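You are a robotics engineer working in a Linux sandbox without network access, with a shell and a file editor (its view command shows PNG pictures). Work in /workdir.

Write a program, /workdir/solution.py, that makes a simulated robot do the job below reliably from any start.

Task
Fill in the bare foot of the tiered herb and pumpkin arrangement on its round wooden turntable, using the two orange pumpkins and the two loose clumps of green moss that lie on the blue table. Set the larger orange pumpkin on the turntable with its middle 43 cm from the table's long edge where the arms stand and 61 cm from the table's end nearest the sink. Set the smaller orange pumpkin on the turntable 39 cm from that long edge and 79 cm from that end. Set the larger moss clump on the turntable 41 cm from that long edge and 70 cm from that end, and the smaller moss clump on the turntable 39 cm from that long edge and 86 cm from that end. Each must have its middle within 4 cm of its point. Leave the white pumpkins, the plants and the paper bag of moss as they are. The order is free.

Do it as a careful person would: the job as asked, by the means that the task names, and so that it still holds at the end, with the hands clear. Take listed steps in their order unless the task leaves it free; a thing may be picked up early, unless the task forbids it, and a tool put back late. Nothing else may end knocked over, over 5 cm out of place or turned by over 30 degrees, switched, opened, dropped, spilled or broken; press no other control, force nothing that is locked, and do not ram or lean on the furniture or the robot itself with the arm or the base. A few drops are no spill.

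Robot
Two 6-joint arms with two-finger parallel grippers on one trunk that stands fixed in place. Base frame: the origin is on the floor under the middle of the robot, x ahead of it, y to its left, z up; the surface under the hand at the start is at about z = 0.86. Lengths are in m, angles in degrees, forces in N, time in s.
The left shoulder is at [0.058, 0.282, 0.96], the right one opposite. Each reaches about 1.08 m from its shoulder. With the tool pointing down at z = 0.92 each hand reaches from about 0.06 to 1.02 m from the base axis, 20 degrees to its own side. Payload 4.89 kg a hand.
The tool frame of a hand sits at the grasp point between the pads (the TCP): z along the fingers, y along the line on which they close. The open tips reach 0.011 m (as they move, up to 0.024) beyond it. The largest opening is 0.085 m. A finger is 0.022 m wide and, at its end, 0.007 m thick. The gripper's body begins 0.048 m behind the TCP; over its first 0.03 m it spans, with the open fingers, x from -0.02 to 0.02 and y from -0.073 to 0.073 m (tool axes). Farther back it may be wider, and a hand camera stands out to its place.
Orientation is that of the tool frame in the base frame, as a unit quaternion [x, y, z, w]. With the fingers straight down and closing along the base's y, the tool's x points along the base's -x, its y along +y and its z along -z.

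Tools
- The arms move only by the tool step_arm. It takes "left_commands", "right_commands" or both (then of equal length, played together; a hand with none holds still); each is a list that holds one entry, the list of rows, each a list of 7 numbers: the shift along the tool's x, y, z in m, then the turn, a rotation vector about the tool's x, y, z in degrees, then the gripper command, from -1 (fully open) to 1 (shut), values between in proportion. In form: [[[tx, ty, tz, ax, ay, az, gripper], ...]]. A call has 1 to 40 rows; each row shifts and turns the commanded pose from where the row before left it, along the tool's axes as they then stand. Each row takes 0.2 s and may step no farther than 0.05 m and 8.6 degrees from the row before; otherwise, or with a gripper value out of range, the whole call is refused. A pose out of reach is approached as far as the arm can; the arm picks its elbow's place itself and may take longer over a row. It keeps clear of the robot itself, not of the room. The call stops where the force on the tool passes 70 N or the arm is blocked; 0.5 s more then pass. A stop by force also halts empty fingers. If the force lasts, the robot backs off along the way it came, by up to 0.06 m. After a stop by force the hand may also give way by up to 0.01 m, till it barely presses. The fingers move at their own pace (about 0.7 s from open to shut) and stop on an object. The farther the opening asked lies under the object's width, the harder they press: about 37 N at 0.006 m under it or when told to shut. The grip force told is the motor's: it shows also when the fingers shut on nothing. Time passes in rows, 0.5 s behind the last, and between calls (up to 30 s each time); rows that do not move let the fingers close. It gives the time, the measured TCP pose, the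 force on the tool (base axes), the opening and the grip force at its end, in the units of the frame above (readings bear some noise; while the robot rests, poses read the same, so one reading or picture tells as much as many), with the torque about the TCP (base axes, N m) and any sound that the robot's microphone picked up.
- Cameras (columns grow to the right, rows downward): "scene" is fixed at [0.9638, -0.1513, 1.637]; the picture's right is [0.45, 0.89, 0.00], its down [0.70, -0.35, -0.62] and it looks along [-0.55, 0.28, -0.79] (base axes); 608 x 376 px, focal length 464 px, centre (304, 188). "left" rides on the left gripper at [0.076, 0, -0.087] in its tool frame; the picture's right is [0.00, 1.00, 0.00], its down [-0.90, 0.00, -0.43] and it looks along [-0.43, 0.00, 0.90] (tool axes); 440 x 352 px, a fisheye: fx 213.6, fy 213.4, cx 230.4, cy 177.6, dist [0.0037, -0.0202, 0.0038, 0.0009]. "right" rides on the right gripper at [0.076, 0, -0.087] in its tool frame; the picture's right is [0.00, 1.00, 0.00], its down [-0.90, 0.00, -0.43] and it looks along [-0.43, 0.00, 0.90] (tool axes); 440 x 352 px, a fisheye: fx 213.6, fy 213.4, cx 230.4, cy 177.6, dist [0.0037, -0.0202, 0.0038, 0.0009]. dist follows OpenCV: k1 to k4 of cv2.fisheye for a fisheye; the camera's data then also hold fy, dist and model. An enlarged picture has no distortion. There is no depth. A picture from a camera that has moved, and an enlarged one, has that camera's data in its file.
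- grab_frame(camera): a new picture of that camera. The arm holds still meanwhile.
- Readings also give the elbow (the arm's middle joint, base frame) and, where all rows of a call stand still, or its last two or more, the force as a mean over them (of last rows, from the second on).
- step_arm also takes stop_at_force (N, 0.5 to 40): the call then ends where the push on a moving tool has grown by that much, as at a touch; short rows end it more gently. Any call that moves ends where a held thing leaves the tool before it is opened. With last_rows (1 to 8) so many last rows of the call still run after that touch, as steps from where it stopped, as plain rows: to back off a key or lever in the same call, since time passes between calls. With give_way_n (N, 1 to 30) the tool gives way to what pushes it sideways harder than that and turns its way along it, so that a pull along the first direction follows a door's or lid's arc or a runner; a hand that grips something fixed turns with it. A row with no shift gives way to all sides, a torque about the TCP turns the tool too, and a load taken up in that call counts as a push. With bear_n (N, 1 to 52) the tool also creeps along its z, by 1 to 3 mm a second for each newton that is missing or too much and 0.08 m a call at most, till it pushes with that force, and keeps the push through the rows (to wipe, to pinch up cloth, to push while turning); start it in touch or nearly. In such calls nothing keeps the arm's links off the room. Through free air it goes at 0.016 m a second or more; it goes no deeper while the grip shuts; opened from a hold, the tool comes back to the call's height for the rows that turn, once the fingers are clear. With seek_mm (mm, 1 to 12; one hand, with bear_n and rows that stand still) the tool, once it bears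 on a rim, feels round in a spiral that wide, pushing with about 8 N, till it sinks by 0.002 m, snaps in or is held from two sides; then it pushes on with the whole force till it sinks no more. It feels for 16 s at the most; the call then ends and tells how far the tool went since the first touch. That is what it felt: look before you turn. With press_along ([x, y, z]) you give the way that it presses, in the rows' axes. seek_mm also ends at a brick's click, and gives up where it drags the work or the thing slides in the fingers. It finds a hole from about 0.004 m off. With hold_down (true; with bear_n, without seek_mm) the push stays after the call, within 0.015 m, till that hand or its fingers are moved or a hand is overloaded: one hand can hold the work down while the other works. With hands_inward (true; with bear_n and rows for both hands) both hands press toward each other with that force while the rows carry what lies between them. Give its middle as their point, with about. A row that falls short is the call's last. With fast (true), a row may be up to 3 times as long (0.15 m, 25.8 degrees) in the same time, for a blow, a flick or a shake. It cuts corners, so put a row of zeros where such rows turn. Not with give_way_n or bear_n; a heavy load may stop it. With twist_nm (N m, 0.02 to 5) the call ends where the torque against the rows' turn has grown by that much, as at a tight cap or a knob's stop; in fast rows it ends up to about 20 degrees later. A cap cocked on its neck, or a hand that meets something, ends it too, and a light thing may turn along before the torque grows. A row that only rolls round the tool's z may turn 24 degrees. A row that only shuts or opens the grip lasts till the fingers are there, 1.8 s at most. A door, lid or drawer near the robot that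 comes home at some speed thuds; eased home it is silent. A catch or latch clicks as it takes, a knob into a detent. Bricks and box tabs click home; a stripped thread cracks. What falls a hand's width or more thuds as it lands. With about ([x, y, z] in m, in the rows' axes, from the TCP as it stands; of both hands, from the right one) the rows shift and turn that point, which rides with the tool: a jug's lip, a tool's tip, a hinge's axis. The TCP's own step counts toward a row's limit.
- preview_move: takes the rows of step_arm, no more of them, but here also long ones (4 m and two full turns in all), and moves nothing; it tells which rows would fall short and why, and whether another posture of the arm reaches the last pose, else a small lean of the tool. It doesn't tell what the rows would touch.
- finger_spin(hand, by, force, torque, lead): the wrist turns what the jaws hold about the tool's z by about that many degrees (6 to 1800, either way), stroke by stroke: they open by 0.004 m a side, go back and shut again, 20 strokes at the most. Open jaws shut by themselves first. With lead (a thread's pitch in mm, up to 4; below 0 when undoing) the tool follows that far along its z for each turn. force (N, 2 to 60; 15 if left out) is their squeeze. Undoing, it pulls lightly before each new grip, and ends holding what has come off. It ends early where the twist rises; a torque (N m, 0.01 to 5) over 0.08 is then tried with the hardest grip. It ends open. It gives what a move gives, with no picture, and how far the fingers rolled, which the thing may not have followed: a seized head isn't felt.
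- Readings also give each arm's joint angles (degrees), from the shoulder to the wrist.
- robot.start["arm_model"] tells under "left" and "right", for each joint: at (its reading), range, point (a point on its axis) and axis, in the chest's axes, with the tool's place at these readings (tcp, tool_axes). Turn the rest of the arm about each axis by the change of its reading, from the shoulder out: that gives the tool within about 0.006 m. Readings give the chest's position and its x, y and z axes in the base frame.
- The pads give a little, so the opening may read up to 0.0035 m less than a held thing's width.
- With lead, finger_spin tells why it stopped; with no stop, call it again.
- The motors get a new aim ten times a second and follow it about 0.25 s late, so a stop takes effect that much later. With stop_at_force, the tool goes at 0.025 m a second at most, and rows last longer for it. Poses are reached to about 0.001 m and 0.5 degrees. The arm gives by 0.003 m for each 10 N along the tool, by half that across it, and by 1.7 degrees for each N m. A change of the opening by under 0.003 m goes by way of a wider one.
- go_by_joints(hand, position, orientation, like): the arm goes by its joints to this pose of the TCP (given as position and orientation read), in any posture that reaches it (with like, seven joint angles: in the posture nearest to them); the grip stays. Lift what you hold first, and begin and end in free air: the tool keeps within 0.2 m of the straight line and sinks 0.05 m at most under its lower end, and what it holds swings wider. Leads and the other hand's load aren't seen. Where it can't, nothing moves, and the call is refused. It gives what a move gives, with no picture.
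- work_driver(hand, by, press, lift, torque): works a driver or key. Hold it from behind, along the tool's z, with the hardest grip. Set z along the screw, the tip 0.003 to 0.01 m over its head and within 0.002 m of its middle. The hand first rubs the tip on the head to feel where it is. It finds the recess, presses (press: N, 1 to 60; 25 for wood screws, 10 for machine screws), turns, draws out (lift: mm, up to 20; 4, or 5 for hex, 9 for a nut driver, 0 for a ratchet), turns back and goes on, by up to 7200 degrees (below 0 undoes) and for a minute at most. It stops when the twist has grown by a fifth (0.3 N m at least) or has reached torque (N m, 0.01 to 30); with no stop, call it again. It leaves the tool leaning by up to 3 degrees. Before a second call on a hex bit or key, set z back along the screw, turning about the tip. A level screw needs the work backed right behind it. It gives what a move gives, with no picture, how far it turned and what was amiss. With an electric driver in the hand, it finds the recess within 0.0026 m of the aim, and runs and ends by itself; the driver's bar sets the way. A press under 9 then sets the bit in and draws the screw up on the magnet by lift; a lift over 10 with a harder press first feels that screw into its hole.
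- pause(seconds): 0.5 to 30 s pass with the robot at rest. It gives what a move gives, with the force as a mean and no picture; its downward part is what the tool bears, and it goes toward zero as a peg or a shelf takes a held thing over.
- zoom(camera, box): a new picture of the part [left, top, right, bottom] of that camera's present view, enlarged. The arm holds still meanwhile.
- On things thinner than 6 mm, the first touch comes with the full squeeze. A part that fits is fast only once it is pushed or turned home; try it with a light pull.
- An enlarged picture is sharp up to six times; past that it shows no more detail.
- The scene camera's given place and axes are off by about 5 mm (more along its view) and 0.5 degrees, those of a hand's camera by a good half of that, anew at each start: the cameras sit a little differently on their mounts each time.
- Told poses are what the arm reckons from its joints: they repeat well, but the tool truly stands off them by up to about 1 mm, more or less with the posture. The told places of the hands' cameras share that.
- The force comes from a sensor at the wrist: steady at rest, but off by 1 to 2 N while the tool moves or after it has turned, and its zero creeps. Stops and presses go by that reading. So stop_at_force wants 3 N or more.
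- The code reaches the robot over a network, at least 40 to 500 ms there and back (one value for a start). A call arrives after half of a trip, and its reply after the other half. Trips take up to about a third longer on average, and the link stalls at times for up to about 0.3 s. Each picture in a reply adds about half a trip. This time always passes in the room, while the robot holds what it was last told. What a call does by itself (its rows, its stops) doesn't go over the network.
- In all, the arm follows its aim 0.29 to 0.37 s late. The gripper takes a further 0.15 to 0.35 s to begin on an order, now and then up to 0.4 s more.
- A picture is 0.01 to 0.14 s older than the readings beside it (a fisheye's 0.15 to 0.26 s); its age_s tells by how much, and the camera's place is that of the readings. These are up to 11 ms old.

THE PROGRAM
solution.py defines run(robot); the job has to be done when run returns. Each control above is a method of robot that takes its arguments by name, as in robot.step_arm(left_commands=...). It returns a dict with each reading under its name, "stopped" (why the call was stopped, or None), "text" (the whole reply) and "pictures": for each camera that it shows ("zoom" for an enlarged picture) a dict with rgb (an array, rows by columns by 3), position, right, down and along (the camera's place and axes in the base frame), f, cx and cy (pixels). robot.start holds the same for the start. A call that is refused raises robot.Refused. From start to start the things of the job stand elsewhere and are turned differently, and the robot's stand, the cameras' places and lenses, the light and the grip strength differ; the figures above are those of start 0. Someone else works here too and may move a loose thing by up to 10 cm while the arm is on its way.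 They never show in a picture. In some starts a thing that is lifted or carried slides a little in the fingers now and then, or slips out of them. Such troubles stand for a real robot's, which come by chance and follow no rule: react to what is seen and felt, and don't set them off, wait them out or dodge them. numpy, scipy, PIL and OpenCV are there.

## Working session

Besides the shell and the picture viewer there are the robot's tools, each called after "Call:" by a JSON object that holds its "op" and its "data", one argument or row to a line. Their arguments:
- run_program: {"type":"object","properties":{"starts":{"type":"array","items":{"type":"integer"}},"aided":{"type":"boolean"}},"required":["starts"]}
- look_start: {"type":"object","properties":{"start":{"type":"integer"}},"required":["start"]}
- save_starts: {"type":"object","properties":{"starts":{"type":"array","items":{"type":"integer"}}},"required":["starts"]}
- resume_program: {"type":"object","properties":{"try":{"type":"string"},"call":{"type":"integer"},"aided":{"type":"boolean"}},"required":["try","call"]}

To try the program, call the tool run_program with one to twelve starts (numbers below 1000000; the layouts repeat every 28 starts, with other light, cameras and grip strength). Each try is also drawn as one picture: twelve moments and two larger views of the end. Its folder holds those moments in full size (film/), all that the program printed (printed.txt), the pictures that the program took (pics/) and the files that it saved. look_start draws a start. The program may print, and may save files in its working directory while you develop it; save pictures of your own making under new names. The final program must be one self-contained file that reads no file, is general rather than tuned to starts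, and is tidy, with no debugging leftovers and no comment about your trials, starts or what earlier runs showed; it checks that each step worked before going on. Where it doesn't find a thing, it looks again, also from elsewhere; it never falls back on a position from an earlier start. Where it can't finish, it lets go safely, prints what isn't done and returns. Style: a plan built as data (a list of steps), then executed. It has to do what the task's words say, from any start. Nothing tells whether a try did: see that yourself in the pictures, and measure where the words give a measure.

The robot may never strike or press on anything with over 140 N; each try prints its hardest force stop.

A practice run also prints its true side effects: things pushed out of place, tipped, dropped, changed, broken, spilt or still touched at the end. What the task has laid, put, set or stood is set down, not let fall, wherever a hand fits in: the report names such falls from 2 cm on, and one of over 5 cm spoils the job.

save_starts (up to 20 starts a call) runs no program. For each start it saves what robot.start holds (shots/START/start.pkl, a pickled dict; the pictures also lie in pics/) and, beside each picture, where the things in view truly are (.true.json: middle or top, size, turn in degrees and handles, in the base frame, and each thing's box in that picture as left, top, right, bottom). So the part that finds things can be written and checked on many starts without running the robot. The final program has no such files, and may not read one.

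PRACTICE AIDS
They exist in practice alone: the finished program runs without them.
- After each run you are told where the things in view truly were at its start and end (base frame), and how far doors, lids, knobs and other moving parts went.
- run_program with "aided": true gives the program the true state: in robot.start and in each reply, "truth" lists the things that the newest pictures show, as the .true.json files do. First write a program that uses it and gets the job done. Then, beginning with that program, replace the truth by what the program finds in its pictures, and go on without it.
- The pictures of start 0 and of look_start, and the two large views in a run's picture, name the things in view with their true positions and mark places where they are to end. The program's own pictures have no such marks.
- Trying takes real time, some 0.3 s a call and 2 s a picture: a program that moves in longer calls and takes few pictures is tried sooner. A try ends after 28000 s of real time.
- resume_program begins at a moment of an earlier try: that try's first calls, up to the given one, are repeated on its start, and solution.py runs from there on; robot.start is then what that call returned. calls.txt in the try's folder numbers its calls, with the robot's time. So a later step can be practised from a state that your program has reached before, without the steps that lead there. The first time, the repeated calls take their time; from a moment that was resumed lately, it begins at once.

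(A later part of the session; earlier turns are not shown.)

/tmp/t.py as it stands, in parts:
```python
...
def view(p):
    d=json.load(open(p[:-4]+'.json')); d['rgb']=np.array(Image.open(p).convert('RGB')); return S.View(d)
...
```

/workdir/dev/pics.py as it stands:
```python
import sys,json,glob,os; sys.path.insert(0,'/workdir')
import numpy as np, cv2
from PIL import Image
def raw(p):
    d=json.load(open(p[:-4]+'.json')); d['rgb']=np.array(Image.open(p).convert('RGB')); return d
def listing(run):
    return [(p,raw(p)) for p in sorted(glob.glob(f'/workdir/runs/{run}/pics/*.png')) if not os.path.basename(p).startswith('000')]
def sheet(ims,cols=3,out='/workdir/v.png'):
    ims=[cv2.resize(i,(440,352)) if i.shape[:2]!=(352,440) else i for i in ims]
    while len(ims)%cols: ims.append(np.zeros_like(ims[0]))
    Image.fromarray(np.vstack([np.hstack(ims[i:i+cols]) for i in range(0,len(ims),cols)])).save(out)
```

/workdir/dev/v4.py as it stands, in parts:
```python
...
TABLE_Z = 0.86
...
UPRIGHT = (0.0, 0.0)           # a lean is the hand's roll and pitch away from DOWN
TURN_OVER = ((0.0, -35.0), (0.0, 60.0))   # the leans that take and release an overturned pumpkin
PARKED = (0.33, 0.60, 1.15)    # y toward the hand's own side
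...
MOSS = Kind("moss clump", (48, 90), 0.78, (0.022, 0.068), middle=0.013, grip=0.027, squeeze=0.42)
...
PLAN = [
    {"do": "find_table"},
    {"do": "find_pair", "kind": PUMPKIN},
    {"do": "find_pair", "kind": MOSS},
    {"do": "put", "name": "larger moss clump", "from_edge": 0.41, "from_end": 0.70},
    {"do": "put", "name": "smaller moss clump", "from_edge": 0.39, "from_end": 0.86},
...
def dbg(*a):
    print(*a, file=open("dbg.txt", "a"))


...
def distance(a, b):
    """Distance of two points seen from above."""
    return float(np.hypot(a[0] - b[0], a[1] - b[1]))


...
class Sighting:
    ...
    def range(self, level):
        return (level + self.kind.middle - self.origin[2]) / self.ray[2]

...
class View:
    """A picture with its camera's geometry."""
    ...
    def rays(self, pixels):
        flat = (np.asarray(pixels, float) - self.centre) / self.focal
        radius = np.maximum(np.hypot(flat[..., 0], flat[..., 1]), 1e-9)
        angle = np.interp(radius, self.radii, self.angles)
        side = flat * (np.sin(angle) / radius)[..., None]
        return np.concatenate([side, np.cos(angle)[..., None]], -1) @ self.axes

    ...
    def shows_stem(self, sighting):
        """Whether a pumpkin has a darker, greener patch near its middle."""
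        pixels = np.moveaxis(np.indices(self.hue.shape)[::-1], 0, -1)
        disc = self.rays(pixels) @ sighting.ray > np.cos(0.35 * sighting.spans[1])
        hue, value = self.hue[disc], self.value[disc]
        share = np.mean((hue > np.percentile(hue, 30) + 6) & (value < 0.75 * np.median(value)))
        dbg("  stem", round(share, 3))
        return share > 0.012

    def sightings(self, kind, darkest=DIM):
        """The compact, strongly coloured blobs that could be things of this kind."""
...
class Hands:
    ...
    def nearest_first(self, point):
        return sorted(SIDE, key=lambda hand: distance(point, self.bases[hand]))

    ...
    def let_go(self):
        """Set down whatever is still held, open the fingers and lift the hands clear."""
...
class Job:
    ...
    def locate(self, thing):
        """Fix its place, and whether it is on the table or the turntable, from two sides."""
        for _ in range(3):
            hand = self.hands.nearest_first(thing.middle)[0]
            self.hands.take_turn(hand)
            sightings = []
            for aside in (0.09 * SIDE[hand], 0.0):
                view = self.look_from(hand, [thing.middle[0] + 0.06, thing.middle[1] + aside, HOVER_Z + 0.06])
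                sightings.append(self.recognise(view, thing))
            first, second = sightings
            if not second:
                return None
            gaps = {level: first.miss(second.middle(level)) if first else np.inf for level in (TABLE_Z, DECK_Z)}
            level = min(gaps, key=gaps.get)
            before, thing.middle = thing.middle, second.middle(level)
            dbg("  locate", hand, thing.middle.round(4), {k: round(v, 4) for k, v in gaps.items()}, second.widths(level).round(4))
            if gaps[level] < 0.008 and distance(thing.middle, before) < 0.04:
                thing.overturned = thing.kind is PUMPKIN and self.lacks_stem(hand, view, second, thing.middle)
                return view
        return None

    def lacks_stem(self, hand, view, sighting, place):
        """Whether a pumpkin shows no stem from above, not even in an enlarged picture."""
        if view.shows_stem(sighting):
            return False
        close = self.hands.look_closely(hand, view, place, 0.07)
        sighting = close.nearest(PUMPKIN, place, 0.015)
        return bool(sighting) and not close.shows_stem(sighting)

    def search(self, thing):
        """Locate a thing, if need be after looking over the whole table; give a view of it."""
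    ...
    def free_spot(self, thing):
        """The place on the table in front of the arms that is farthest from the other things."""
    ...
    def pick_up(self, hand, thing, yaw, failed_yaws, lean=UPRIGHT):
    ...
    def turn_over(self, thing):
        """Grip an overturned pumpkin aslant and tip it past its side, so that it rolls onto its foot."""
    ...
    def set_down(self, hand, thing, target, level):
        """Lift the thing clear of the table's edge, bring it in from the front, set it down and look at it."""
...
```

Call:
{"op": "run_program", "data": {
  "starts": [150,151]
}}

```text
start 150: the program ran to its end; ended at 170 s after 129 calls; force stops 0; side effects: none; picture: runs/018_start150/film.png
truly, at the start (base frame, m): mini pumpkin middle [0.312, -0.11, 0.891], turned 85.0 degrees; turntable front top [0.625, 0.17, 0.91], turned -90.0 degrees; mini pumpkin middle [0.28, 0.258, 0.888], turned 41.0 degrees; moss clump middle [0.519, -0.16, 0.874]; moss clump middle [0.429, 0.45, 0.87]; sage sprig middle [0.786, 0.364, 1.16], turned to -0.1 degrees (shut 0.0, open 80.0); wire vine sprig middle [0.763, 0.311, 1.029], turned to 0.0 degrees (shut 0.0, open 80.0); wire vine sprig middle [0.726, 0.297, 0.962], turned to 0.0 degrees (shut 0.0, open 80.0); wire vine sprig middle [0.772, 0.314, 1.032], turned to 0.0 degrees (shut 0.0, open 80.0); wire vine sprig middle [0.777, 0.309, 1.028], turned to -0.0 degrees (shut 0.0, open 80.0); wire vine sprig middle [0.774, 0.322, 1.01], turned to 0.0 degrees (shut 0.0, open 80.0); wire vine sprig middle [0.775, 0.341, 0.995], turned to 0.0 degrees (shut 0.0, open 80.0); wire vine sprig middle [0.772, 0.3, 0.998], turned to 0.0 degrees (shut 0.0, open 80.0); nursery pot middle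 [0.683, 0.517, 0.906], turned -178.0 degrees; wire vine sprig middle [0.741, 0.213, 1.017], turned to 0.0 degrees (shut 0.0, open 80.0); oregano sprig middle [0.81, 0.408, 1.052], turned to 0.0 degrees (shut 0.0, open 80.0)
truly, at the end (base frame, m): mini pumpkin middle [0.644, 0.041, 0.941], turned 88.0 degrees; turntable front top [0.625, 0.17, 0.91], turned -90.0 degrees; mini pumpkin middle [0.609, 0.223, 0.938], turned 39.0 degrees; moss clump middle [0.519, -0.16, 0.874]; moss clump middle [0.429, 0.45, 0.87]; ball of twine middle [0.58, 0.72, 0.895], turned -90.0 degrees; mini pumpkin middle [0.561, -0.46, 0.893], turned -166.0 degrees; nursery pot middle [0.683, 0.517, 0.906], turned -178.0 degrees
truly, parts that move: sage sprig turns from 0 (shut) to 80 (open) degrees: -0.1 at the start, -0.1 to -0.1 on the way, -0.1 at the end; wire vine sprig turns from 0 (shut) to 80 (open) degrees: 0 at the start, 0 to 0 on the way, 0 at the end; wire vine sprig turns from 0 (shut) to 80 (open) degrees: 0 at the start, 0 to 0 on the way, 0 at the end; wire vine sprig turns from 0 (shut) to 80 (open) degrees: 0 at the start, 0 to 0 on the way, 0 at the end; wire vine sprig turns from 0 (shut) to 80 (open) degrees: -0 at the start, -0 to -0 on the way, -0 at the end; wire vine sprig turns from 0 (shut) to 80 (open) degrees: 0 at the start, 0 to 0 on the way, 0 at the end; wire vine sprig turns from 0 (shut) to 80 (open) degrees: 0 at the start, 0 to 0 on the way, 0 at the end; wire vine sprig turns from 0 (shut) to 80 (open) degrees: 0 at the start, 0 to 0 on the way, 0 at the end
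TEST setup it has moved
TEST smaller orange pumpkin overturned True
Done: the larger orange pumpkin is 0.3 cm from its point.
Done: the smaller orange pumpkin is 0.1 cm from its point.

start 151: the program ran to its end; ended at 265 s after 164 calls; force stops 0; side effects: none; picture: runs/018_start151/film.png
truly, at the start (base frame, m): mini pumpkin middle [0.477, -0.01, 0.891], turned -94.0 degrees; turntable front top [0.675, 0.22, 0.91], turned -90.0 degrees; mini pumpkin middle [0.352, 0.293, 0.888], turned 31.0 degrees; moss clump middle [0.569, -0.11, 0.874]; moss clump middle [0.479, 0.5, 0.87]; sage sprig middle [0.836, 0.414, 1.16], turned to -0.1 degrees (shut 0.0, open 80.0); sage sprig middle [0.85, 0.401, 1.212], turned to -0.1 degrees (shut 0.0, open 80.0); marjoram sprig middle [0.859, 0.389, 1.174], turned to -0.0 degrees (shut 0.0, open 80.0); wire vine sprig middle [0.85, 0.386, 1.086], turned to 0.0 degrees (shut 0.0, open 80.0); wire vine sprig middle [0.813, 0.361, 1.029], turned to 0.0 degrees (shut 0.0, open 80.0); wire vine sprig middle [0.822, 0.364, 1.032], turned to 0.0 degrees (shut 0.0, open 80.0); wire vine sprig middle [0.849, 0.346, 1.124], turned to 0.0 degrees (shut 0.0, open 80.0); oregano sprig middle [0.86, 0.457, 1.052], turned to 0.0 degrees (shut 0.0, open 80.0); oregano sprig middle [0.879, 0.475, 1.093], turned to -0.1 degrees (shut 0.0, open 80.0); wire vine sprig middle [0.827, 0.359, 1.028], turned to -0.0 degrees (shut 0.0, open 80.0); wire vine sprig middle [0.858, 0.37, 1.083], turned to 0.0 degrees (shut 0.0, open 80.0)
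truly, at the end (base frame, m): mini pumpkin middle [0.696, 0.101, 0.941], turned -96.0 degrees; turntable front top [0.675, 0.22, 0.91], turned -90.0 degrees; mini pumpkin middle [0.663, 0.281, 0.938], turned -15.0 degrees; moss clump middle [0.569, -0.11, 0.874]; moss clump middle [0.479, 0.5, 0.87]; ball of twine middle [0.63, 0.77, 0.895], turned -90.0 degrees; mini pumpkin middle [0.611, -0.41, 0.893], turned -166.0 degrees
truly, parts that move: sage sprig turns from 0 (shut) to 80 (open) degrees: -0.1 at the start, -0.1 to -0.1 on the way, -0.1 at the end; sage sprig turns from 0 (shut) to 80 (open) degrees: -0.1 at the start, -0.1 to -0.1 on the way, -0.1 at the end; marjoram sprig turns from 0 (shut) to 80 (open) degrees: -0 at the start, -0 to -0 on the way, -0 at the end; wire vine sprig turns from 0 (shut) to 80 (open) degrees: 0 at the start, 0 to 0 on the way, 0 at the end; wire vine sprig turns from 0 (shut) to 80 (open) degrees: 0 at the start, 0 to 0 on the way, 0 at the end; wire vine sprig turns from 0 (shut) to 80 (open) degrees: 0 at the start, 0 to 0 on the way, 0 at the end; wire vine sprig turns from 0 (shut) to 80 (open) degrees: 0 at the start, 0 to 0 on the way, 0 at the end; oregano sprig turns from 0 (shut) to 80 (open) degrees: 0 at the start, -0.1 to 0 on the way, -0.1 at the end
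TEST setup it has moved
TEST smaller orange pumpkin overturned True
Done: the larger orange pumpkin is 0.6 cm from its point.
Done: the smaller orange pumpkin is 0.4 cm from its point.
```

```bash
cd /workdir && for s in 150 151; do echo == $s; cut -c1-170 runs/018_start$s/dbg.txt; done
```

```text
== 150
  table [ 0.213 -0.567] -0.2
   orange pumpkin L [ 0.309 -0.11 ] S [0.276 0.257]
  locate right [ 0.309  -0.1102  0.886 ] {0.86: 0.0011, 0.91: 0.0148} [0.0729 0.0761]
  stem 0.061
  hover [ 0.3065 -0.1746  0.886 ]
  locate right [ 0.3016 -0.1926  0.886 ] {0.86: 0.0017, 0.91: 0.0145} [0.073 0.076]
  stem 0.062
  larger orange pumpkin right yaw 0 t 24.0
  hover [ 0.3064 -0.1925  0.886 ]
  grip 0.8812 0.0712 32.9 [0.2, -0.2, -0.1]
  carry [ 0.306 -0.192  0.962] 0.0712 33.0 35.8 None
  carry [0.535 0.042 0.96 ] 0.0712 32.7 39.4 None
  carry [0.645 0.041 0.961] 0.0712 32.3 41.3 None
  touch -0.0005 0.0712 32.6 [0.1, -0.2, 1.4]
  placed [0.6443 0.0401 0.936 ] [-0.0006 -0.0012] [0.0762 0.0789]
  locate left [0.2796 0.2593 0.886 ] {0.86: 0.0018, 0.91: 0.0172} [0.0677 0.0716]
  stem 0.083
  hover [0.2769 0.2605 0.886 ]
  grip 0.8823 0.0744 33.2 [0.2, 0.0, -0.6]
  carry [0.306 0.261 0.961] 0.0744 32.5 66.5 None
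  carry [0.366 0.372 0.963] 0.0744 33.3 68.5 None
  touch 0.0004 0.0744 32.9 [0.4, 0.4, 0.8]
  placed [0.3664 0.3748 0.886 ] [0.0004 0.0026] [0.0668 0.0716]
  locate left [0.3687 0.3745 0.886 ] {0.86: 0.0032, 0.91: 0.0186} [0.0678 0.0716]
  stem 0.081
  hover [0.367  0.3686 0.886 ]
  grip 0.8834 0.07 32.7 [0.3, -0.3, 0.0]
  turned [0.3675 0.3686 0.9003] stopped in row 6 (left hand): the force on the tool changed by as much as was asked; the commanded pose now lies on the row's line, as far
  locate left [0.3522 0.4129 0.886 ] {0.86: 0.0026, 0.91: 0.0188} [0.0684 0.0705]
  locate left [0.3522 0.4138 0.886 ] {0.86: 0.0023, 0.91: 0.0179} [0.0687 0.0718]
  stem 0.0
  stem 0.012
  locate left [0.3521 0.4133 0.886 ] {0.86: 0.0023, 0.91: 0.0178} [0.0686 0.072 ]
  stem 0.0
  stem 0.012
  locate left [0.3536 0.4131 0.886 ] {0.86: 0.003, 0.91: 0.0183} [0.0687 0.0721]
  stem 0.0
  stem 0.011
  hover [0.351  0.4099 0.886 ]
  grip 0.8887 0.07 32.7 [-0.8, 0.2, 3.3]
  turned [0.3513 0.4098 0.8998] stopped in row 7 (left hand): the force on the tool changed by as much as was asked; the commanded pose now lies on the row's line, as far
  locate left [0.3413 0.4453 0.886 ] {0.86: 0.0033, 0.91: 0.0195} [0.068  0.0712]
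  stem 0.087
  smaller orange pumpkin left yaw 0 t 142.9
  hover [0.3383 0.4473 0.886 ]
  grip 0.8817 0.0744 32.2 [-0.4, 0.3, 0.1]
  carry [0.339 0.447 0.962] 0.0744 32.8 154.9 None
  carry [0.496 0.222 0.962] 0.0744 32.6 157.8 None
  carry [0.606 0.222 0.962] 0.0744 32.8 159.6 None
  touch -0.0002 0.0744 32.7 [0.2, -0.8, 1.2]
  placed [0.6058 0.2255 0.936 ] [0.0003 0.0041] [0.0669 0.0722]
  inspect []
== 151
  table [ 0.271 -0.512] 0.4
   orange pumpkin L [ 0.472 -0.013] S [0.348 0.292]
  locate right [ 0.4792 -0.012   0.886 ] {0.86: 0.0004, 0.91: 0.0154} [0.0693 0.0727]
  stem 0.063
  hover [ 0.478  -0.0119  0.886 ]
  grip 0.8834 0.0713 25.3 [-0.3, 0.0, 2.2]
  carry [ 0.478 -0.012  0.961] 0.0713 25.8 34.5 None
  carry [ 0.419 -0.211  0.963] 0.0713 26.3 37.1 None
  touch 0.0014 0.0713 26.4 [-0.4, 0.1, 1.7]
  placed [ 0.4187 -0.213   0.886 ] [-0.0007 -0.0022] [0.0693 0.0726]
  locate right [ 0.4195 -0.2132  0.886 ] {0.86: 0.0011, 0.91: 0.017} [0.0696 0.0729]
  stem 0.063
  hover [ 0.4139 -0.1563  0.886 ]
  locate right [ 0.4176 -0.1557  0.886 ] {0.86: 0.001, 0.91: 0.0165} [0.0695 0.0727]
  stem 0.064
  larger orange pumpkin right yaw 0 t 61.3
  hover [ 0.4169 -0.1556  0.886 ]
  grip 0.8826 0.0713 26.5 [-0.7, -0.6, 2.9]
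  carry [ 0.417 -0.155  0.961] 0.0713 25.7 74.4 None
  carry [0.587 0.101 0.962] 0.0713 25.4 78.0 None
  carry [0.697 0.1   0.963] 0.0713 25.5 79.9 None
  touch 0.001 0.0713 26.1 [0.0, 0.4, 1.1]
  placed [0.6969 0.0995 0.936 ] [-0.0003 -0.0016] [0.0708 0.0738]
  locate left [0.3485 0.2911 0.886 ] {0.86: 0.0012, 0.91: 0.0164} [0.0697 0.0733]
  stem 0.086
  hover [0.3465 0.292  0.886 ]
  grip 0.8827 0.0745 26.2 [-0.6, -0.1, 2.7]
  carry [0.356 0.292 0.961] 0.0745 25.5 107.8 None
  carry [ 0.418 -0.212  0.96 ] 0.0745 25.2 112.9 None
  touch 0.0013 0.0745 25.6 [-0.1, -0.3, 1.0]
  placed [ 0.42   -0.2123  0.886 ] [ 0.0007 -0.0016] [0.0688 0.0735]
  locate right [ 0.4274 -0.2129  0.886 ] {0.86: 0.002, 0.91: 0.0173} [0.0679 0.0716]
  stem 0.077
  hover [ 0.425  -0.2096  0.886 ]
  grip 0.8824 0.0724 25.4 [-0.4, -0.1, 0.1]
  turned [ 0.425  -0.2099  0.8994] stopped in row 6 (right hand): the force on the tool changed by as much as was asked; the commanded pose now lies on the row's line, as
  locate right [ 0.4333 -0.2282  0.886 ] {0.86: 0.0014, 0.91: 0.017} [0.0678 0.0723]
  stem 0.0
  stem 0.006
  locate right [ 0.4335 -0.2286  0.886 ] {0.86: 0.0012, 0.91: 0.0169} [0.0669 0.0725]
  stem 0.0
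  stem 0.005
  locate right [ 0.4339 -0.2285  0.886 ] {0.86: 0.0013, 0.91: 0.0168} [0.0673 0.0722]
  stem 0.0
  stem 0.005
  hover [ 0.4299 -0.2287  0.886 ]
  grip 0.8887 0.0716 25.1 [-0.5, -0.7, 3.1]
  turned [ 0.4302 -0.2284  0.8949] stopped in row 8 (right hand): the force on the tool changed by as much as was asked; the commanded pose now lies on the row's line, as
  locate right [ 0.4232 -0.1915  0.886 ] {0.86: 0.0015, 0.91: 0.016} [0.0689 0.071 ]
  stem 0.0
  stem 0.006
  hover [ 0.4194 -0.1905  0.886 ]
  grip 0.8879 0.0705 26.5 [-0.5, -0.1, -0.2]
  turned [ 0.4196 -0.1898  0.8957] stopped in row 8 (right hand): the force on the tool changed by as much as was asked; the commanded pose now lies on the row's line, as
  locate right [ 0.4077 -0.2249  0.886 ] {0.86: 0.0034, 0.91: 0.0192} [0.0679 0.0715]
  stem 0.084
  smaller orange pumpkin left yaw 0 t 225.9
  hover [ 0.3982 -0.2258  0.886 ]
  grip 0.8822 0.0691 25.5 [-0.1, -0.4, -0.2]
  carry [ 0.398 -0.226  0.961] 0.0691 26.0 246.0 None
  carry [0.546 0.279 0.961] 0.0691 26.1 251.3 None
  carry [0.655 0.28  0.962] 0.0691 25.6 253.2 None
  touch 0.0002 0.0691 25.7 [0.3, -0.4, 1.6]
  placed [0.6576 0.2794 0.936 ] [ 0.0017 -0.0015] [0.0706 0.0728]
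  inspect []
```

View /workdir/runs/018_start151/film.png

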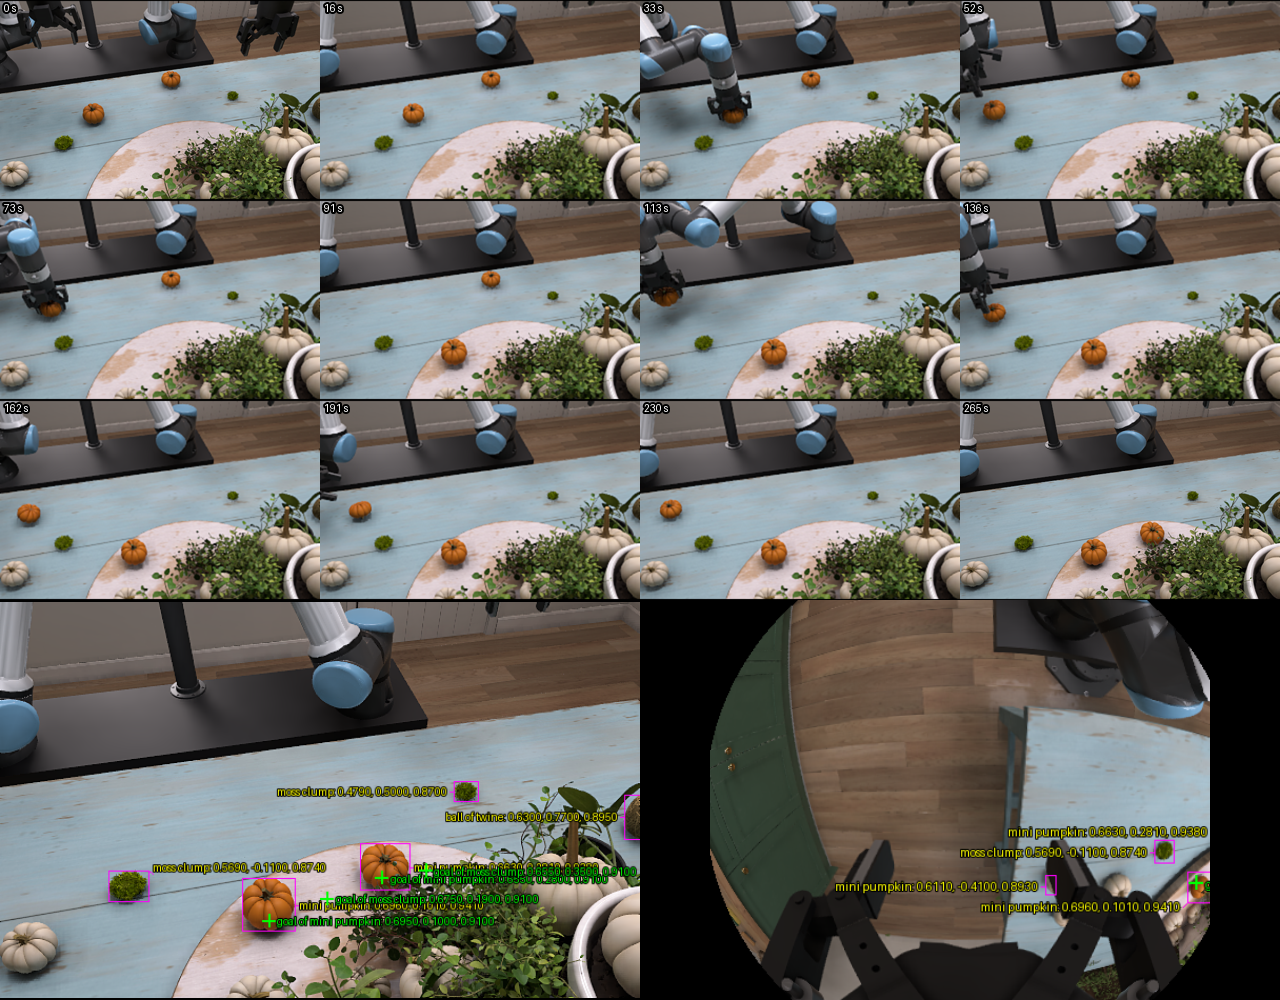

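```bash
cd /workdir && cat > dev/stem4.py <<'E'
import sys,glob,os; sys.path.insert(0,'/workdir'); sys.path.insert(0,'/workdir/dev')
import numpy as np, cv2, json
from pics import *
import v4 as S
rows=[]
for run in sorted(os.listdir('runs')):
    if int(run[:3])<11: continue
    for p in sorted(glob.glob(f'runs/{run}/pics/*zoom*.png')):
        v=S.View(raw(p))
        for s in v.sightings(S.PUMPKIN):
            if s.ray[2]<-0.9 and s.whole:
                pixels=np.moveaxis(np.indices(v.hue.shape)[::-1],0,-1)
                disc=v.rays(pixels)@s.ray>np.cos(0.35*s.spans[1])
                hue,val=v.hue[disc],v.value[disc]
                rows.append((round(np.mean((hue>np.percentile(hue,30)+6)&(val<0.75*np.median(val))),3),round(np.mean((hue>np.median(hue)+6)&(val<0.75*np.median(val))),3),run))
rows.sort()
print(len(rows)); print([(float(a),float(b),r[-3:]) for a,b,r in rows[:22]])
E
python3 dev/stem4.py
```

```text
65
[(0.005, 0.002, '151'), (0.005, 0.002, '151'), (0.006, 0.003, '151'), (0.006, 0.003, '151'), (0.011, 0.007, '150'), (0.012, 0.008, '150'), (0.012, 0.008, '150'), (0.074, 0.071, '130'), (0.075, 0.073, '103'), (0.076, 0.074, '103'), (0.078, 0.076, '104'), (0.079, 0.077, '114'), (0.081, 0.077, '119'), (0.081, 0.079, '130'), (0.082, 0.08, '116'), (0.082, 0.081, '117'), (0.082, 0.081, '117'), (0.085, 0.083, '142'), (0.086, 0.083, '119'), (0.086, 0.085, '107'), (0.086, 0.085, '140'), (0.087, 0.084, '108')]
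```

```bash
cd /workdir && python3 - <<'E'
p='dev/v4.py'; s=open(p).read()
def rep(a,b,n=1):
    global s
    assert s.count(a)==n,(a,s.count(a))
    s=s.replace(a,b)
rep('((0.0, -35.0), (0.0, 60.0))','((0.0, -38.0), (0.0, 68.0))')
rep('np.percentile(hue, 30) + 6','np.median(hue) + 6')
rep('return share > 0.012','return share > 0.035')
rep('self.lacks_stem(hand, view, second, thing.middle)','self.lacks_stem(hand, view, thing.middle)')
rep('''    def lacks_stem(self, hand, view, sighting, place):
        """Whether a pumpkin shows no stem from above, not even in an enlarged picture."""
        if view.shows_stem(sighting):
            return False
''','''    def lacks_stem(self, hand, view, place):
        """Whether an enlarged picture from above shows a pumpkin without its stem."""
''')
open(p,'w').write(s)
E
cat > dev/fliptest.py <<'E'

# ---- throwaway test: overturn each pumpkin with the turn-over move first; moss skipped
PLAN[:]=[p for p in PLAN if p.get('kind') is not MOSS and 'moss' not in p.get('name','')]
Job.sizes=lambda self,pair:[t.width for t in pair]
_btg=Job.bring_to_goal
_done=set()
def btg(self,name):
    thing=self.things[name]
    if name not in _done:
        _done.add(name)
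        for _ in range(6):
            try:
                self.search(thing)
                if thing.overturned: break
                if distance(thing.middle,self.free_spot(thing))<0.07:
                    self.turn_over(thing)
                else:
                    hand=self.hands.nearest_first(thing.middle)[0]
                    self.pick_up(hand,thing,self.table.yaw,[])
                    self.set_down(hand,thing,self.free_spot(thing),TABLE_Z)
            except Trouble as e:
                print('TEST setup',e); self.hands.let_go()
        print('TEST',name,'overturned',thing.overturned); dbg('---- setup done')
    return _btg(self,name)
Job.bring_to_goal=btg
E
cat dev/v4.py dev/fliptest.py > solution.py
```

```text
(no output)
```

Call:
{"op": "run_program", "data": {
  "starts": [152,157,163]
}}

```text
start 152: the program ran to its end; ended at 339 s after 225 calls; force stops 0; side effects: none; picture: runs/019_start152/film.png
truly, at the start (base frame, m): mini pumpkin middle [0.411, -0.016, 0.891], turned -87.0 degrees; turntable front top [0.675, 0.17, 0.91], turned -90.0 degrees; mini pumpkin middle [0.379, 0.263, 0.888], turned -159.0 degrees; moss clump middle [0.569, -0.16, 0.874]; moss clump middle [0.479, 0.45, 0.87]; sage sprig middle [0.836, 0.364, 1.16], turned to -0.1 degrees (shut 0.0, open 80.0); sage sprig middle [0.85, 0.351, 1.212], turned to -0.1 degrees (shut 0.0, open 80.0); nursery pot middle [0.733, 0.517, 0.906], turned -178.0 degrees; oregano sprig middle [0.86, 0.407, 1.052], turned to 0.0 degrees (shut 0.0, open 80.0); marjoram sprig middle [0.859, 0.339, 1.174], turned to -0.0 degrees (shut 0.0, open 80.0); oregano sprig middle [0.855, 0.436, 1.022], turned to -0.0 degrees (shut 0.0, open 80.0); oregano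 sprig middle [0.859, 0.421, 1.036], turned to 0.0 degrees (shut 0.0, open 80.0); oregano sprig middle [0.884, 0.472, 1.057], turned to -0.1 degrees (shut 0.0, open 80.0); wire vine sprig middle [0.85, 0.336, 1.086], turned to 0.0 degrees (shut 0.0, open 80.0); oregano sprig middle [0.881, 0.443, 1.058], turned to -0.0 degrees (shut 0.0, open 80.0); oregano sprig middle [0.87, 0.428, 1.04], turned to 0.0 degrees (shut 0.0, open 80.0)
truly, at the end (base frame, m): mini pumpkin middle [0.701, 0.053, 0.941], turned -101.0 degrees; turntable front top [0.675, 0.17, 0.91], turned -90.0 degrees; mini pumpkin middle [0.661, 0.23, 0.938], turned 152.0 degrees; moss clump middle [0.569, -0.16, 0.874]; moss clump middle [0.479, 0.45, 0.87]; ball of twine middle [0.63, 0.72, 0.895], turned -90.0 degrees; mini pumpkin middle [0.611, -0.46, 0.893], turned -166.0 degrees
truly, parts that move: sage sprig turns from 0 (shut) to 80 (open) degrees: -0.1 at the start, -0.1 to -0.1 on the way, -0.1 at the end; sage sprig turns from 0 (shut) to 80 (open) degrees: -0.1 at the start, -0.1 to -0.1 on the way, -0.1 at the end; oregano sprig turns from 0 (shut) to 80 (open) degrees: 0 at the start, 0 to 0 on the way, 0 at the end; marjoram sprig turns from 0 (shut) to 80 (open) degrees: -0 at the start, -0 to -0 on the way, -0 at the end; oregano sprig turns from 0 (shut) to 80 (open) degrees: -0 at the start, -0 to -0 on the way, 0 at the end; oregano sprig turns from 0 (shut) to 80 (open) degrees: 0 at the start, 0 to 0 on the way, 0 at the end; oregano sprig turns from 0 (shut) to 80 (open) degrees: -0.1 at the start, -0.1 to -0.1 on the way, -0.1 at the end; wire vine sprig turns from 0 (shut) to 80 (open) degrees: 0 at the start, 0 to 0 on the way, 0 at the end
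TEST larger orange pumpkin overturned True
TEST setup it has moved
TEST smaller orange pumpkin overturned True
Done: the larger orange pumpkin is 0.2 cm from its point.
Done: the smaller orange pumpkin is 0.3 cm from its point.

start 157: the program ran to its end; ended at 265 s after 194 calls; force stops 0; side effects: stock pumpkin tipped; picture: runs/019_start157/film.png
truly, at the start (base frame, m): mini pumpkin middle [0.41, 0.035, 0.891], turned -90.0 degrees; turntable front top [0.675, 0.17, 0.91], turned -90.0 degrees; mini pumpkin middle [0.345, 0.218, 0.888], turned -32.0 degrees; moss clump middle [0.569, -0.16, 0.874]; moss clump middle [0.479, 0.45, 0.87]; sage sprig middle [0.836, 0.364, 1.16], turned to -0.1 degrees (shut 0.0, open 80.0); wire vine sprig middle [0.813, 0.311, 1.029], turned to 0.0 degrees (shut 0.0, open 80.0); wire vine sprig middle [0.791, 0.213, 1.017], turned to 0.0 degrees (shut 0.0, open 80.0); wire vine sprig middle [0.849, 0.296, 1.124], turned to 0.0 degrees (shut 0.0, open 80.0); wire vine sprig middle [0.776, 0.297, 0.962], turned to 0.0 degrees (shut 0.0, open 80.0); wire vine sprig middle [0.822, 0.314, 1.032], turned to 0.0 degrees (shut 0.0, open 80.0); marjoram sprig middle [0.859, 0.339, 1.174], turned to -0.0 degrees (shut 0.0, open 80.0); wire vine sprig middle [0.823, 0.219, 1.062], turned to 0.0 degrees (shut 0.0, open 80.0); wire vine sprig middle [0.855, 0.285, 1.13], turned to -0.0 degrees (shut 0.0, open 80.0); wire vine sprig middle [0.827, 0.309, 1.028], turned to -0.0 degrees (shut 0.0, open 80.0); wire vine sprig middle [0.855, 0.289, 1.107], turned to -0.0 degrees (shut 0.0, open 80.0)
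truly, at the end (base frame, m): mini pumpkin middle [0.702, 0.046, 0.941], turned -102.0 degrees; turntable front top [0.675, 0.17, 0.91], turned -90.0 degrees; mini pumpkin middle [0.655, 0.223, 0.944], turned 10.0 degrees; moss clump middle [0.569, -0.16, 0.874]; moss clump middle [0.479, 0.45, 0.87]; ball of twine middle [0.63, 0.72, 0.895], turned -90.0 degrees; mini pumpkin middle [0.611, -0.46, 0.893], turned -166.0 degrees
truly, parts that move: sage sprig turns from 0 (shut) to 80 (open) degrees: -0.1 at the start, -0.1 to -0.1 on the way, -0.1 at the end; wire vine sprig turns from 0 (shut) to 80 (open) degrees: 0 at the start, 0 to 0 on the way, 0 at the end; wire vine sprig turns from 0 (shut) to 80 (open) degrees: 0 at the start, 0 to 0 on the way, 0 at the end; wire vine sprig turns from 0 (shut) to 80 (open) degrees: 0 at the start, 0 to 0 on the way, 0 at the end; wire vine sprig turns from 0 (shut) to 80 (open) degrees: 0 at the start, 0 to 0 on the way, 0 at the end; wire vine sprig turns from 0 (shut) to 80 (open) degrees: 0 at the start, 0 to 0 on the way, 0 at the end; marjoram sprig turns from 0 (shut) to 80 (open) degrees: -0 at the start, -0 to -0 on the way, -0 at the end; wire vine sprig turns from 0 (shut) to 80 (open) degrees: 0 at the start, 0 to 0 on the way, 0 at the end
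TEST larger orange pumpkin overturned True
TEST smaller orange pumpkin overturned True
Done: the larger orange pumpkin is 0.4 cm from its point.
Done: the smaller orange pumpkin is 0.3 cm from its point.

start 163: the program ran to its end; ended at 294 s after 200 calls; force stops 0; side effects: none; picture: runs/019_start163/film.png
truly, at the start (base frame, m): mini pumpkin middle [0.406, 0.086, 0.891], turned -89.0 degrees; turntable front top [0.725, 0.22, 0.91], turned -90.0 degrees; mini pumpkin middle [0.384, 0.311, 0.888], turned -22.0 degrees; moss clump middle [0.619, -0.11, 0.874]; moss clump middle [0.529, 0.5, 0.87]; sage sprig middle [0.886, 0.414, 1.16], turned to -0.1 degrees (shut 0.0, open 80.0); wire vine sprig middle [0.863, 0.361, 1.029], turned to 0.0 degrees (shut 0.0, open 80.0); wire vine sprig middle [0.826, 0.347, 0.962], turned to 0.0 degrees (shut 0.0, open 80.0); wire vine sprig middle [0.872, 0.364, 1.032], turned to 0.0 degrees (shut 0.0, open 80.0); wire vine sprig middle [0.877, 0.359, 1.028], turned to -0.0 degrees (shut 0.0, open 80.0); wire vine sprig middle [0.874, 0.372, 1.01], turned to 0.0 degrees (shut 0.0, open 80.0); sage sprig middle [0.9, 0.401, 1.212], turned to -0.1 degrees (shut 0.0, open 80.0); wire vine sprig middle [0.9, 0.386, 1.086], turned to 0.0 degrees (shut 0.0, open 80.0); nursery pot middle [0.783, 0.567, 0.906], turned -178.0 degrees; wire vine sprig middle [0.841, 0.263, 1.017], turned to 0.0 degrees (shut 0.0, open 80.0); wire vine sprig middle [0.875, 0.391, 0.995], turned to 0.0 degrees (shut 0.0, open 80.0)
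truly, at the end (base frame, m): mini pumpkin middle [0.745, 0.098, 0.941], turned -100.0 degrees; turntable front top [0.725, 0.22, 0.91], turned -90.0 degrees; mini pumpkin middle [0.709, 0.278, 0.938], turned -25.0 degrees; moss clump middle [0.619, -0.11, 0.874]; moss clump middle [0.529, 0.5, 0.87]
truly, parts that move: sage sprig turns from 0 (shut) to 80 (open) degrees: -0.1 at the start, -0.1 to -0.1 on the way, -0.1 at the end; wire vine sprig turns from 0 (shut) to 80 (open) degrees: 0 at the start, 0 to 0 on the way, 0 at the end; wire vine sprig turns from 0 (shut) to 80 (open) degrees: 0 at the start, 0 to 0 on the way, 0 at the end; wire vine sprig turns from 0 (shut) to 80 (open) degrees: 0 at the start, 0 to 0 on the way, 0 at the end; wire vine sprig turns from 0 (shut) to 80 (open) degrees: -0 at the start, -0 to -0 on the way, -0 at the end; wire vine sprig turns from 0 (shut) to 80 (open) degrees: 0 at the start, 0 to 0 on the way, 0 at the end; sage sprig turns from 0 (shut) to 80 (open) degrees: -0.1 at the start, -0.1 to -0.1 on the way, -0.1 at the end; wire vine sprig turns from 0 (shut) to 80 (open) degrees: 0 at the start, 0 to 0 on the way, 0 at the end
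TEST larger orange pumpkin overturned True
TEST smaller orange pumpkin overturned True
Done: the larger orange pumpkin is 0.4 cm from its point.
Done: the smaller orange pumpkin is 0.2 cm from its point.
```

```bash
cd /workdir && for s in 152 157 163; do echo == $s; grep -E "stem|turned|setup|grip|placed|touch" runs/019_start$s/dbg.txt | cut -c1-44 | tr '\n' '|' | tr -s ' '; echo; done; python3 - <<'E'
import sys; sys.path.insert(0,'dev')
from pics import *
L=listing('019_start157')
z=[p for p in L if 'zoom' in p[0]]
sheet([p[1]['rgb'] for p in z[-3:]]+[p[1]['rgb'] for p in L[-4:-1]])
print([p[0][-16:] for p in z[-3:]+L[-4:-1]])
E
```

```text
== 152
 stem 0.069| grip 0.8818 0.0705 40.5 [-1.2, -0.5, -0.5]| touch -0.0001 0.0705 40.3 [0.8, 0.1, 0.2]| placed [ 0.4164 -0.2614 0.886 ] [ 0.0014 | stem 0.088| grip 0.8826 0.0715 40.8 [0.5, -0.4, 0.6]| turned [ 0.42 -0.256 0.8999] stopped i| stem 0.0|---- setup done| stem 0.0| grip 0.8889 0.0715 40.3 [-0.2, -0.1, 4.1]| turned [ 0.4197 -0.2834 0.8988] stopped i| stem 0.011| grip 0.8884 0.0728 40.8 [-0.2, 0.9, 0.6]| turned [ 0.4092 -0.2938 0.8896] stopped i| stem 0.084| grip 0.8824 0.0705 40.7 [-1.6, -1.1, 2.4]| touch 0.0002 0.0705 40.4 [0.0, -0.1, 0.3]| placed [0.6947 0.051 0.936 ] [ 0.0003 -0.| stem 0.109| stem 0.111| grip 0.8824 0.0733 40.8 [0.2, -0.4, -0.1]| touch 0.0002 0.0733 40.6 [-0.2, 0.1, 1.3]| placed [0.415 0.3812 0.886 ] [0.0012 0.00| stem 0.112| grip 0.8819 0.0733 40.8 [-0.6, -0.7, 0.2]| turned [0.419 0.3767 0.9013] stopped in r| stem 0.012|---- setup done| stem 0.011| grip 0.8877 0.0715 41.3 [-0.3, 0.5, -0.3]| turned [0.4112 0.3952 0.8972] stopped in r| stem 0.012| grip 0.8888 0.0699 40.9 [-0.3, 0.9, 3.6]| turned [0.4123 0.3487 0.8984] stopped in r| stem 0.109| grip 0.8826 0.0712 41.1 [0.1, 0.5, 2.6]| touch 0.0004 0.0712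 40.1 [0.6, 0.7, 1.1]| placed [0.6551 0.2301 0.936 ] [ 0.001 -0.|
== 157
 stem 0.091| grip 0.882 0.0713 41.8 [0.2, -0.1, -0.4]| touch 0.0001 0.0708 41.2 [-0.1, -0.9, 0.0]| placed [ 0.4189 -0.2691 0.886 ] [ 0. | stem 0.083| grip 0.8817 0.0715 42.0 [-0.3, 0.2, -0.2]| turned [ 0.4177 -0.2656 0.8975] stopped i| stem 0.0|---- setup done| stem 0.0| grip 0.8885 0.0715 41.8 [0.1, -0.3, 0.5]| turned [ 0.4128 -0.2954 0.896 ] stopped i| stem 0.012| grip 0.8877 0.0728 41.7 [-0.3, -0.2, 0.1]| turned [ 0.3978 -0.3089 0.8883] stopped i| stem 0.085| grip 0.8812 0.0704 41.7 [0.0, -0.2, -0.1]| touch -0.0005 0.0704 41.7 [0.8, -0.1, 1.1]| placed [0.6994 0.0431 0.936 ] [ 0.0003 -0.| stem 0.117| grip 0.8821 0.0715 41.7 [0.0, -0.5, 0.0]| touch 0.0004 0.0715 41.4 [1.0, -0.2, 0.2]| placed [0.4219 0.372 0.886 ] [ 0.0026 -0.| stem 0.113| grip 0.8823 0.0724 41.7 [-0.4, -0.8, -0.5]| turned [0.4259 0.3719 0.8989] stopped in r| stem 0.005|---- setup done| stem 0.004| grip 0.8885 0.0732 40.8 [0.0, -0.3, 0.6]| turned [0.4284 0.4009 0.8958] stopped in r| stem 0.076| grip 0.8815 0.0564 41.7 [-0.4, -0.2, -0.4]| touch -0.0005 0.0564 41.5 [0.2, 0.2, 0.7]| placed [0.6574 0.2247 0.936 ] [-0.0019 -0.|
== 163
 stem 0.091| grip 0.8817 0.0707 22.1 [0.7, -0.1, 0.0]| touch -0.0002 0.0707 21.8 [-0.4, -0.2, 0.6| placed [ 0.4693 -0.2163 0.886 ] [ 0.001 | stem 0.089| grip 0.8816 0.0717 22.0 [0.1, 0.4, 0.2]| turned [ 0.4692 -0.2183 0.8944] stopped i| stem 0.0|---- setup done| stem 0.0| grip 0.8886 0.0717 22.3 [-0.5, -0.1, -0.1]| turned [ 0.4666 -0.2412 0.8896] stopped i| stem 0.002| grip 0.8884 0.0724 21.6 [0.4, -0.1, 0.0]| turned [ 0.4628 -0.2371 0.8905] stopped i| stem 0.092| grip 0.8827 0.0707 21.8 [0.0, -0.2, 0.1]| touch 0.001 0.0707 21.8 [0.4, -0.1, 0.4]| placed [0.7461 0.0965 0.936 ] [-0.0009 -0.| stem 0.115| grip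 0.8822 0.07 21.8 [0.4, -0.1, 0.5]| touch 0.0004 0.07 21.7 [0.2, 0.2, 1.7]| placed [ 0.468 -0.2133 0.886 ] [-0.0004 | stem 0.113| grip 0.882 0.0741 21.3 [-0.2, -0.5, -0.1]| turned [ 0.4689 -0.2119 0.8959] stopped i| stem 0.009|---- setup done| stem 0.008| grip 0.8883 0.0724 22.3 [-0.2, 0.1, 0.3]| turned [ 0.4555 -0.2655 0.8927] stopped i| stem 0.113| grip 0.8818 0.0707 21.5 [0.2, 0.3, 0.4]| touch -0.0003 0.0707 22.1 [-0.1, -0.6, 0.8| placed [0.7072 0.2774 0.936 ] [0.0009 0.00|
['ics/179_zoom.png', 'ics/184_zoom.png', 'ics/204_zoom.png', 'ics/209_left.png', 'ics/212_left.png', 'ics/221_left.png']
```

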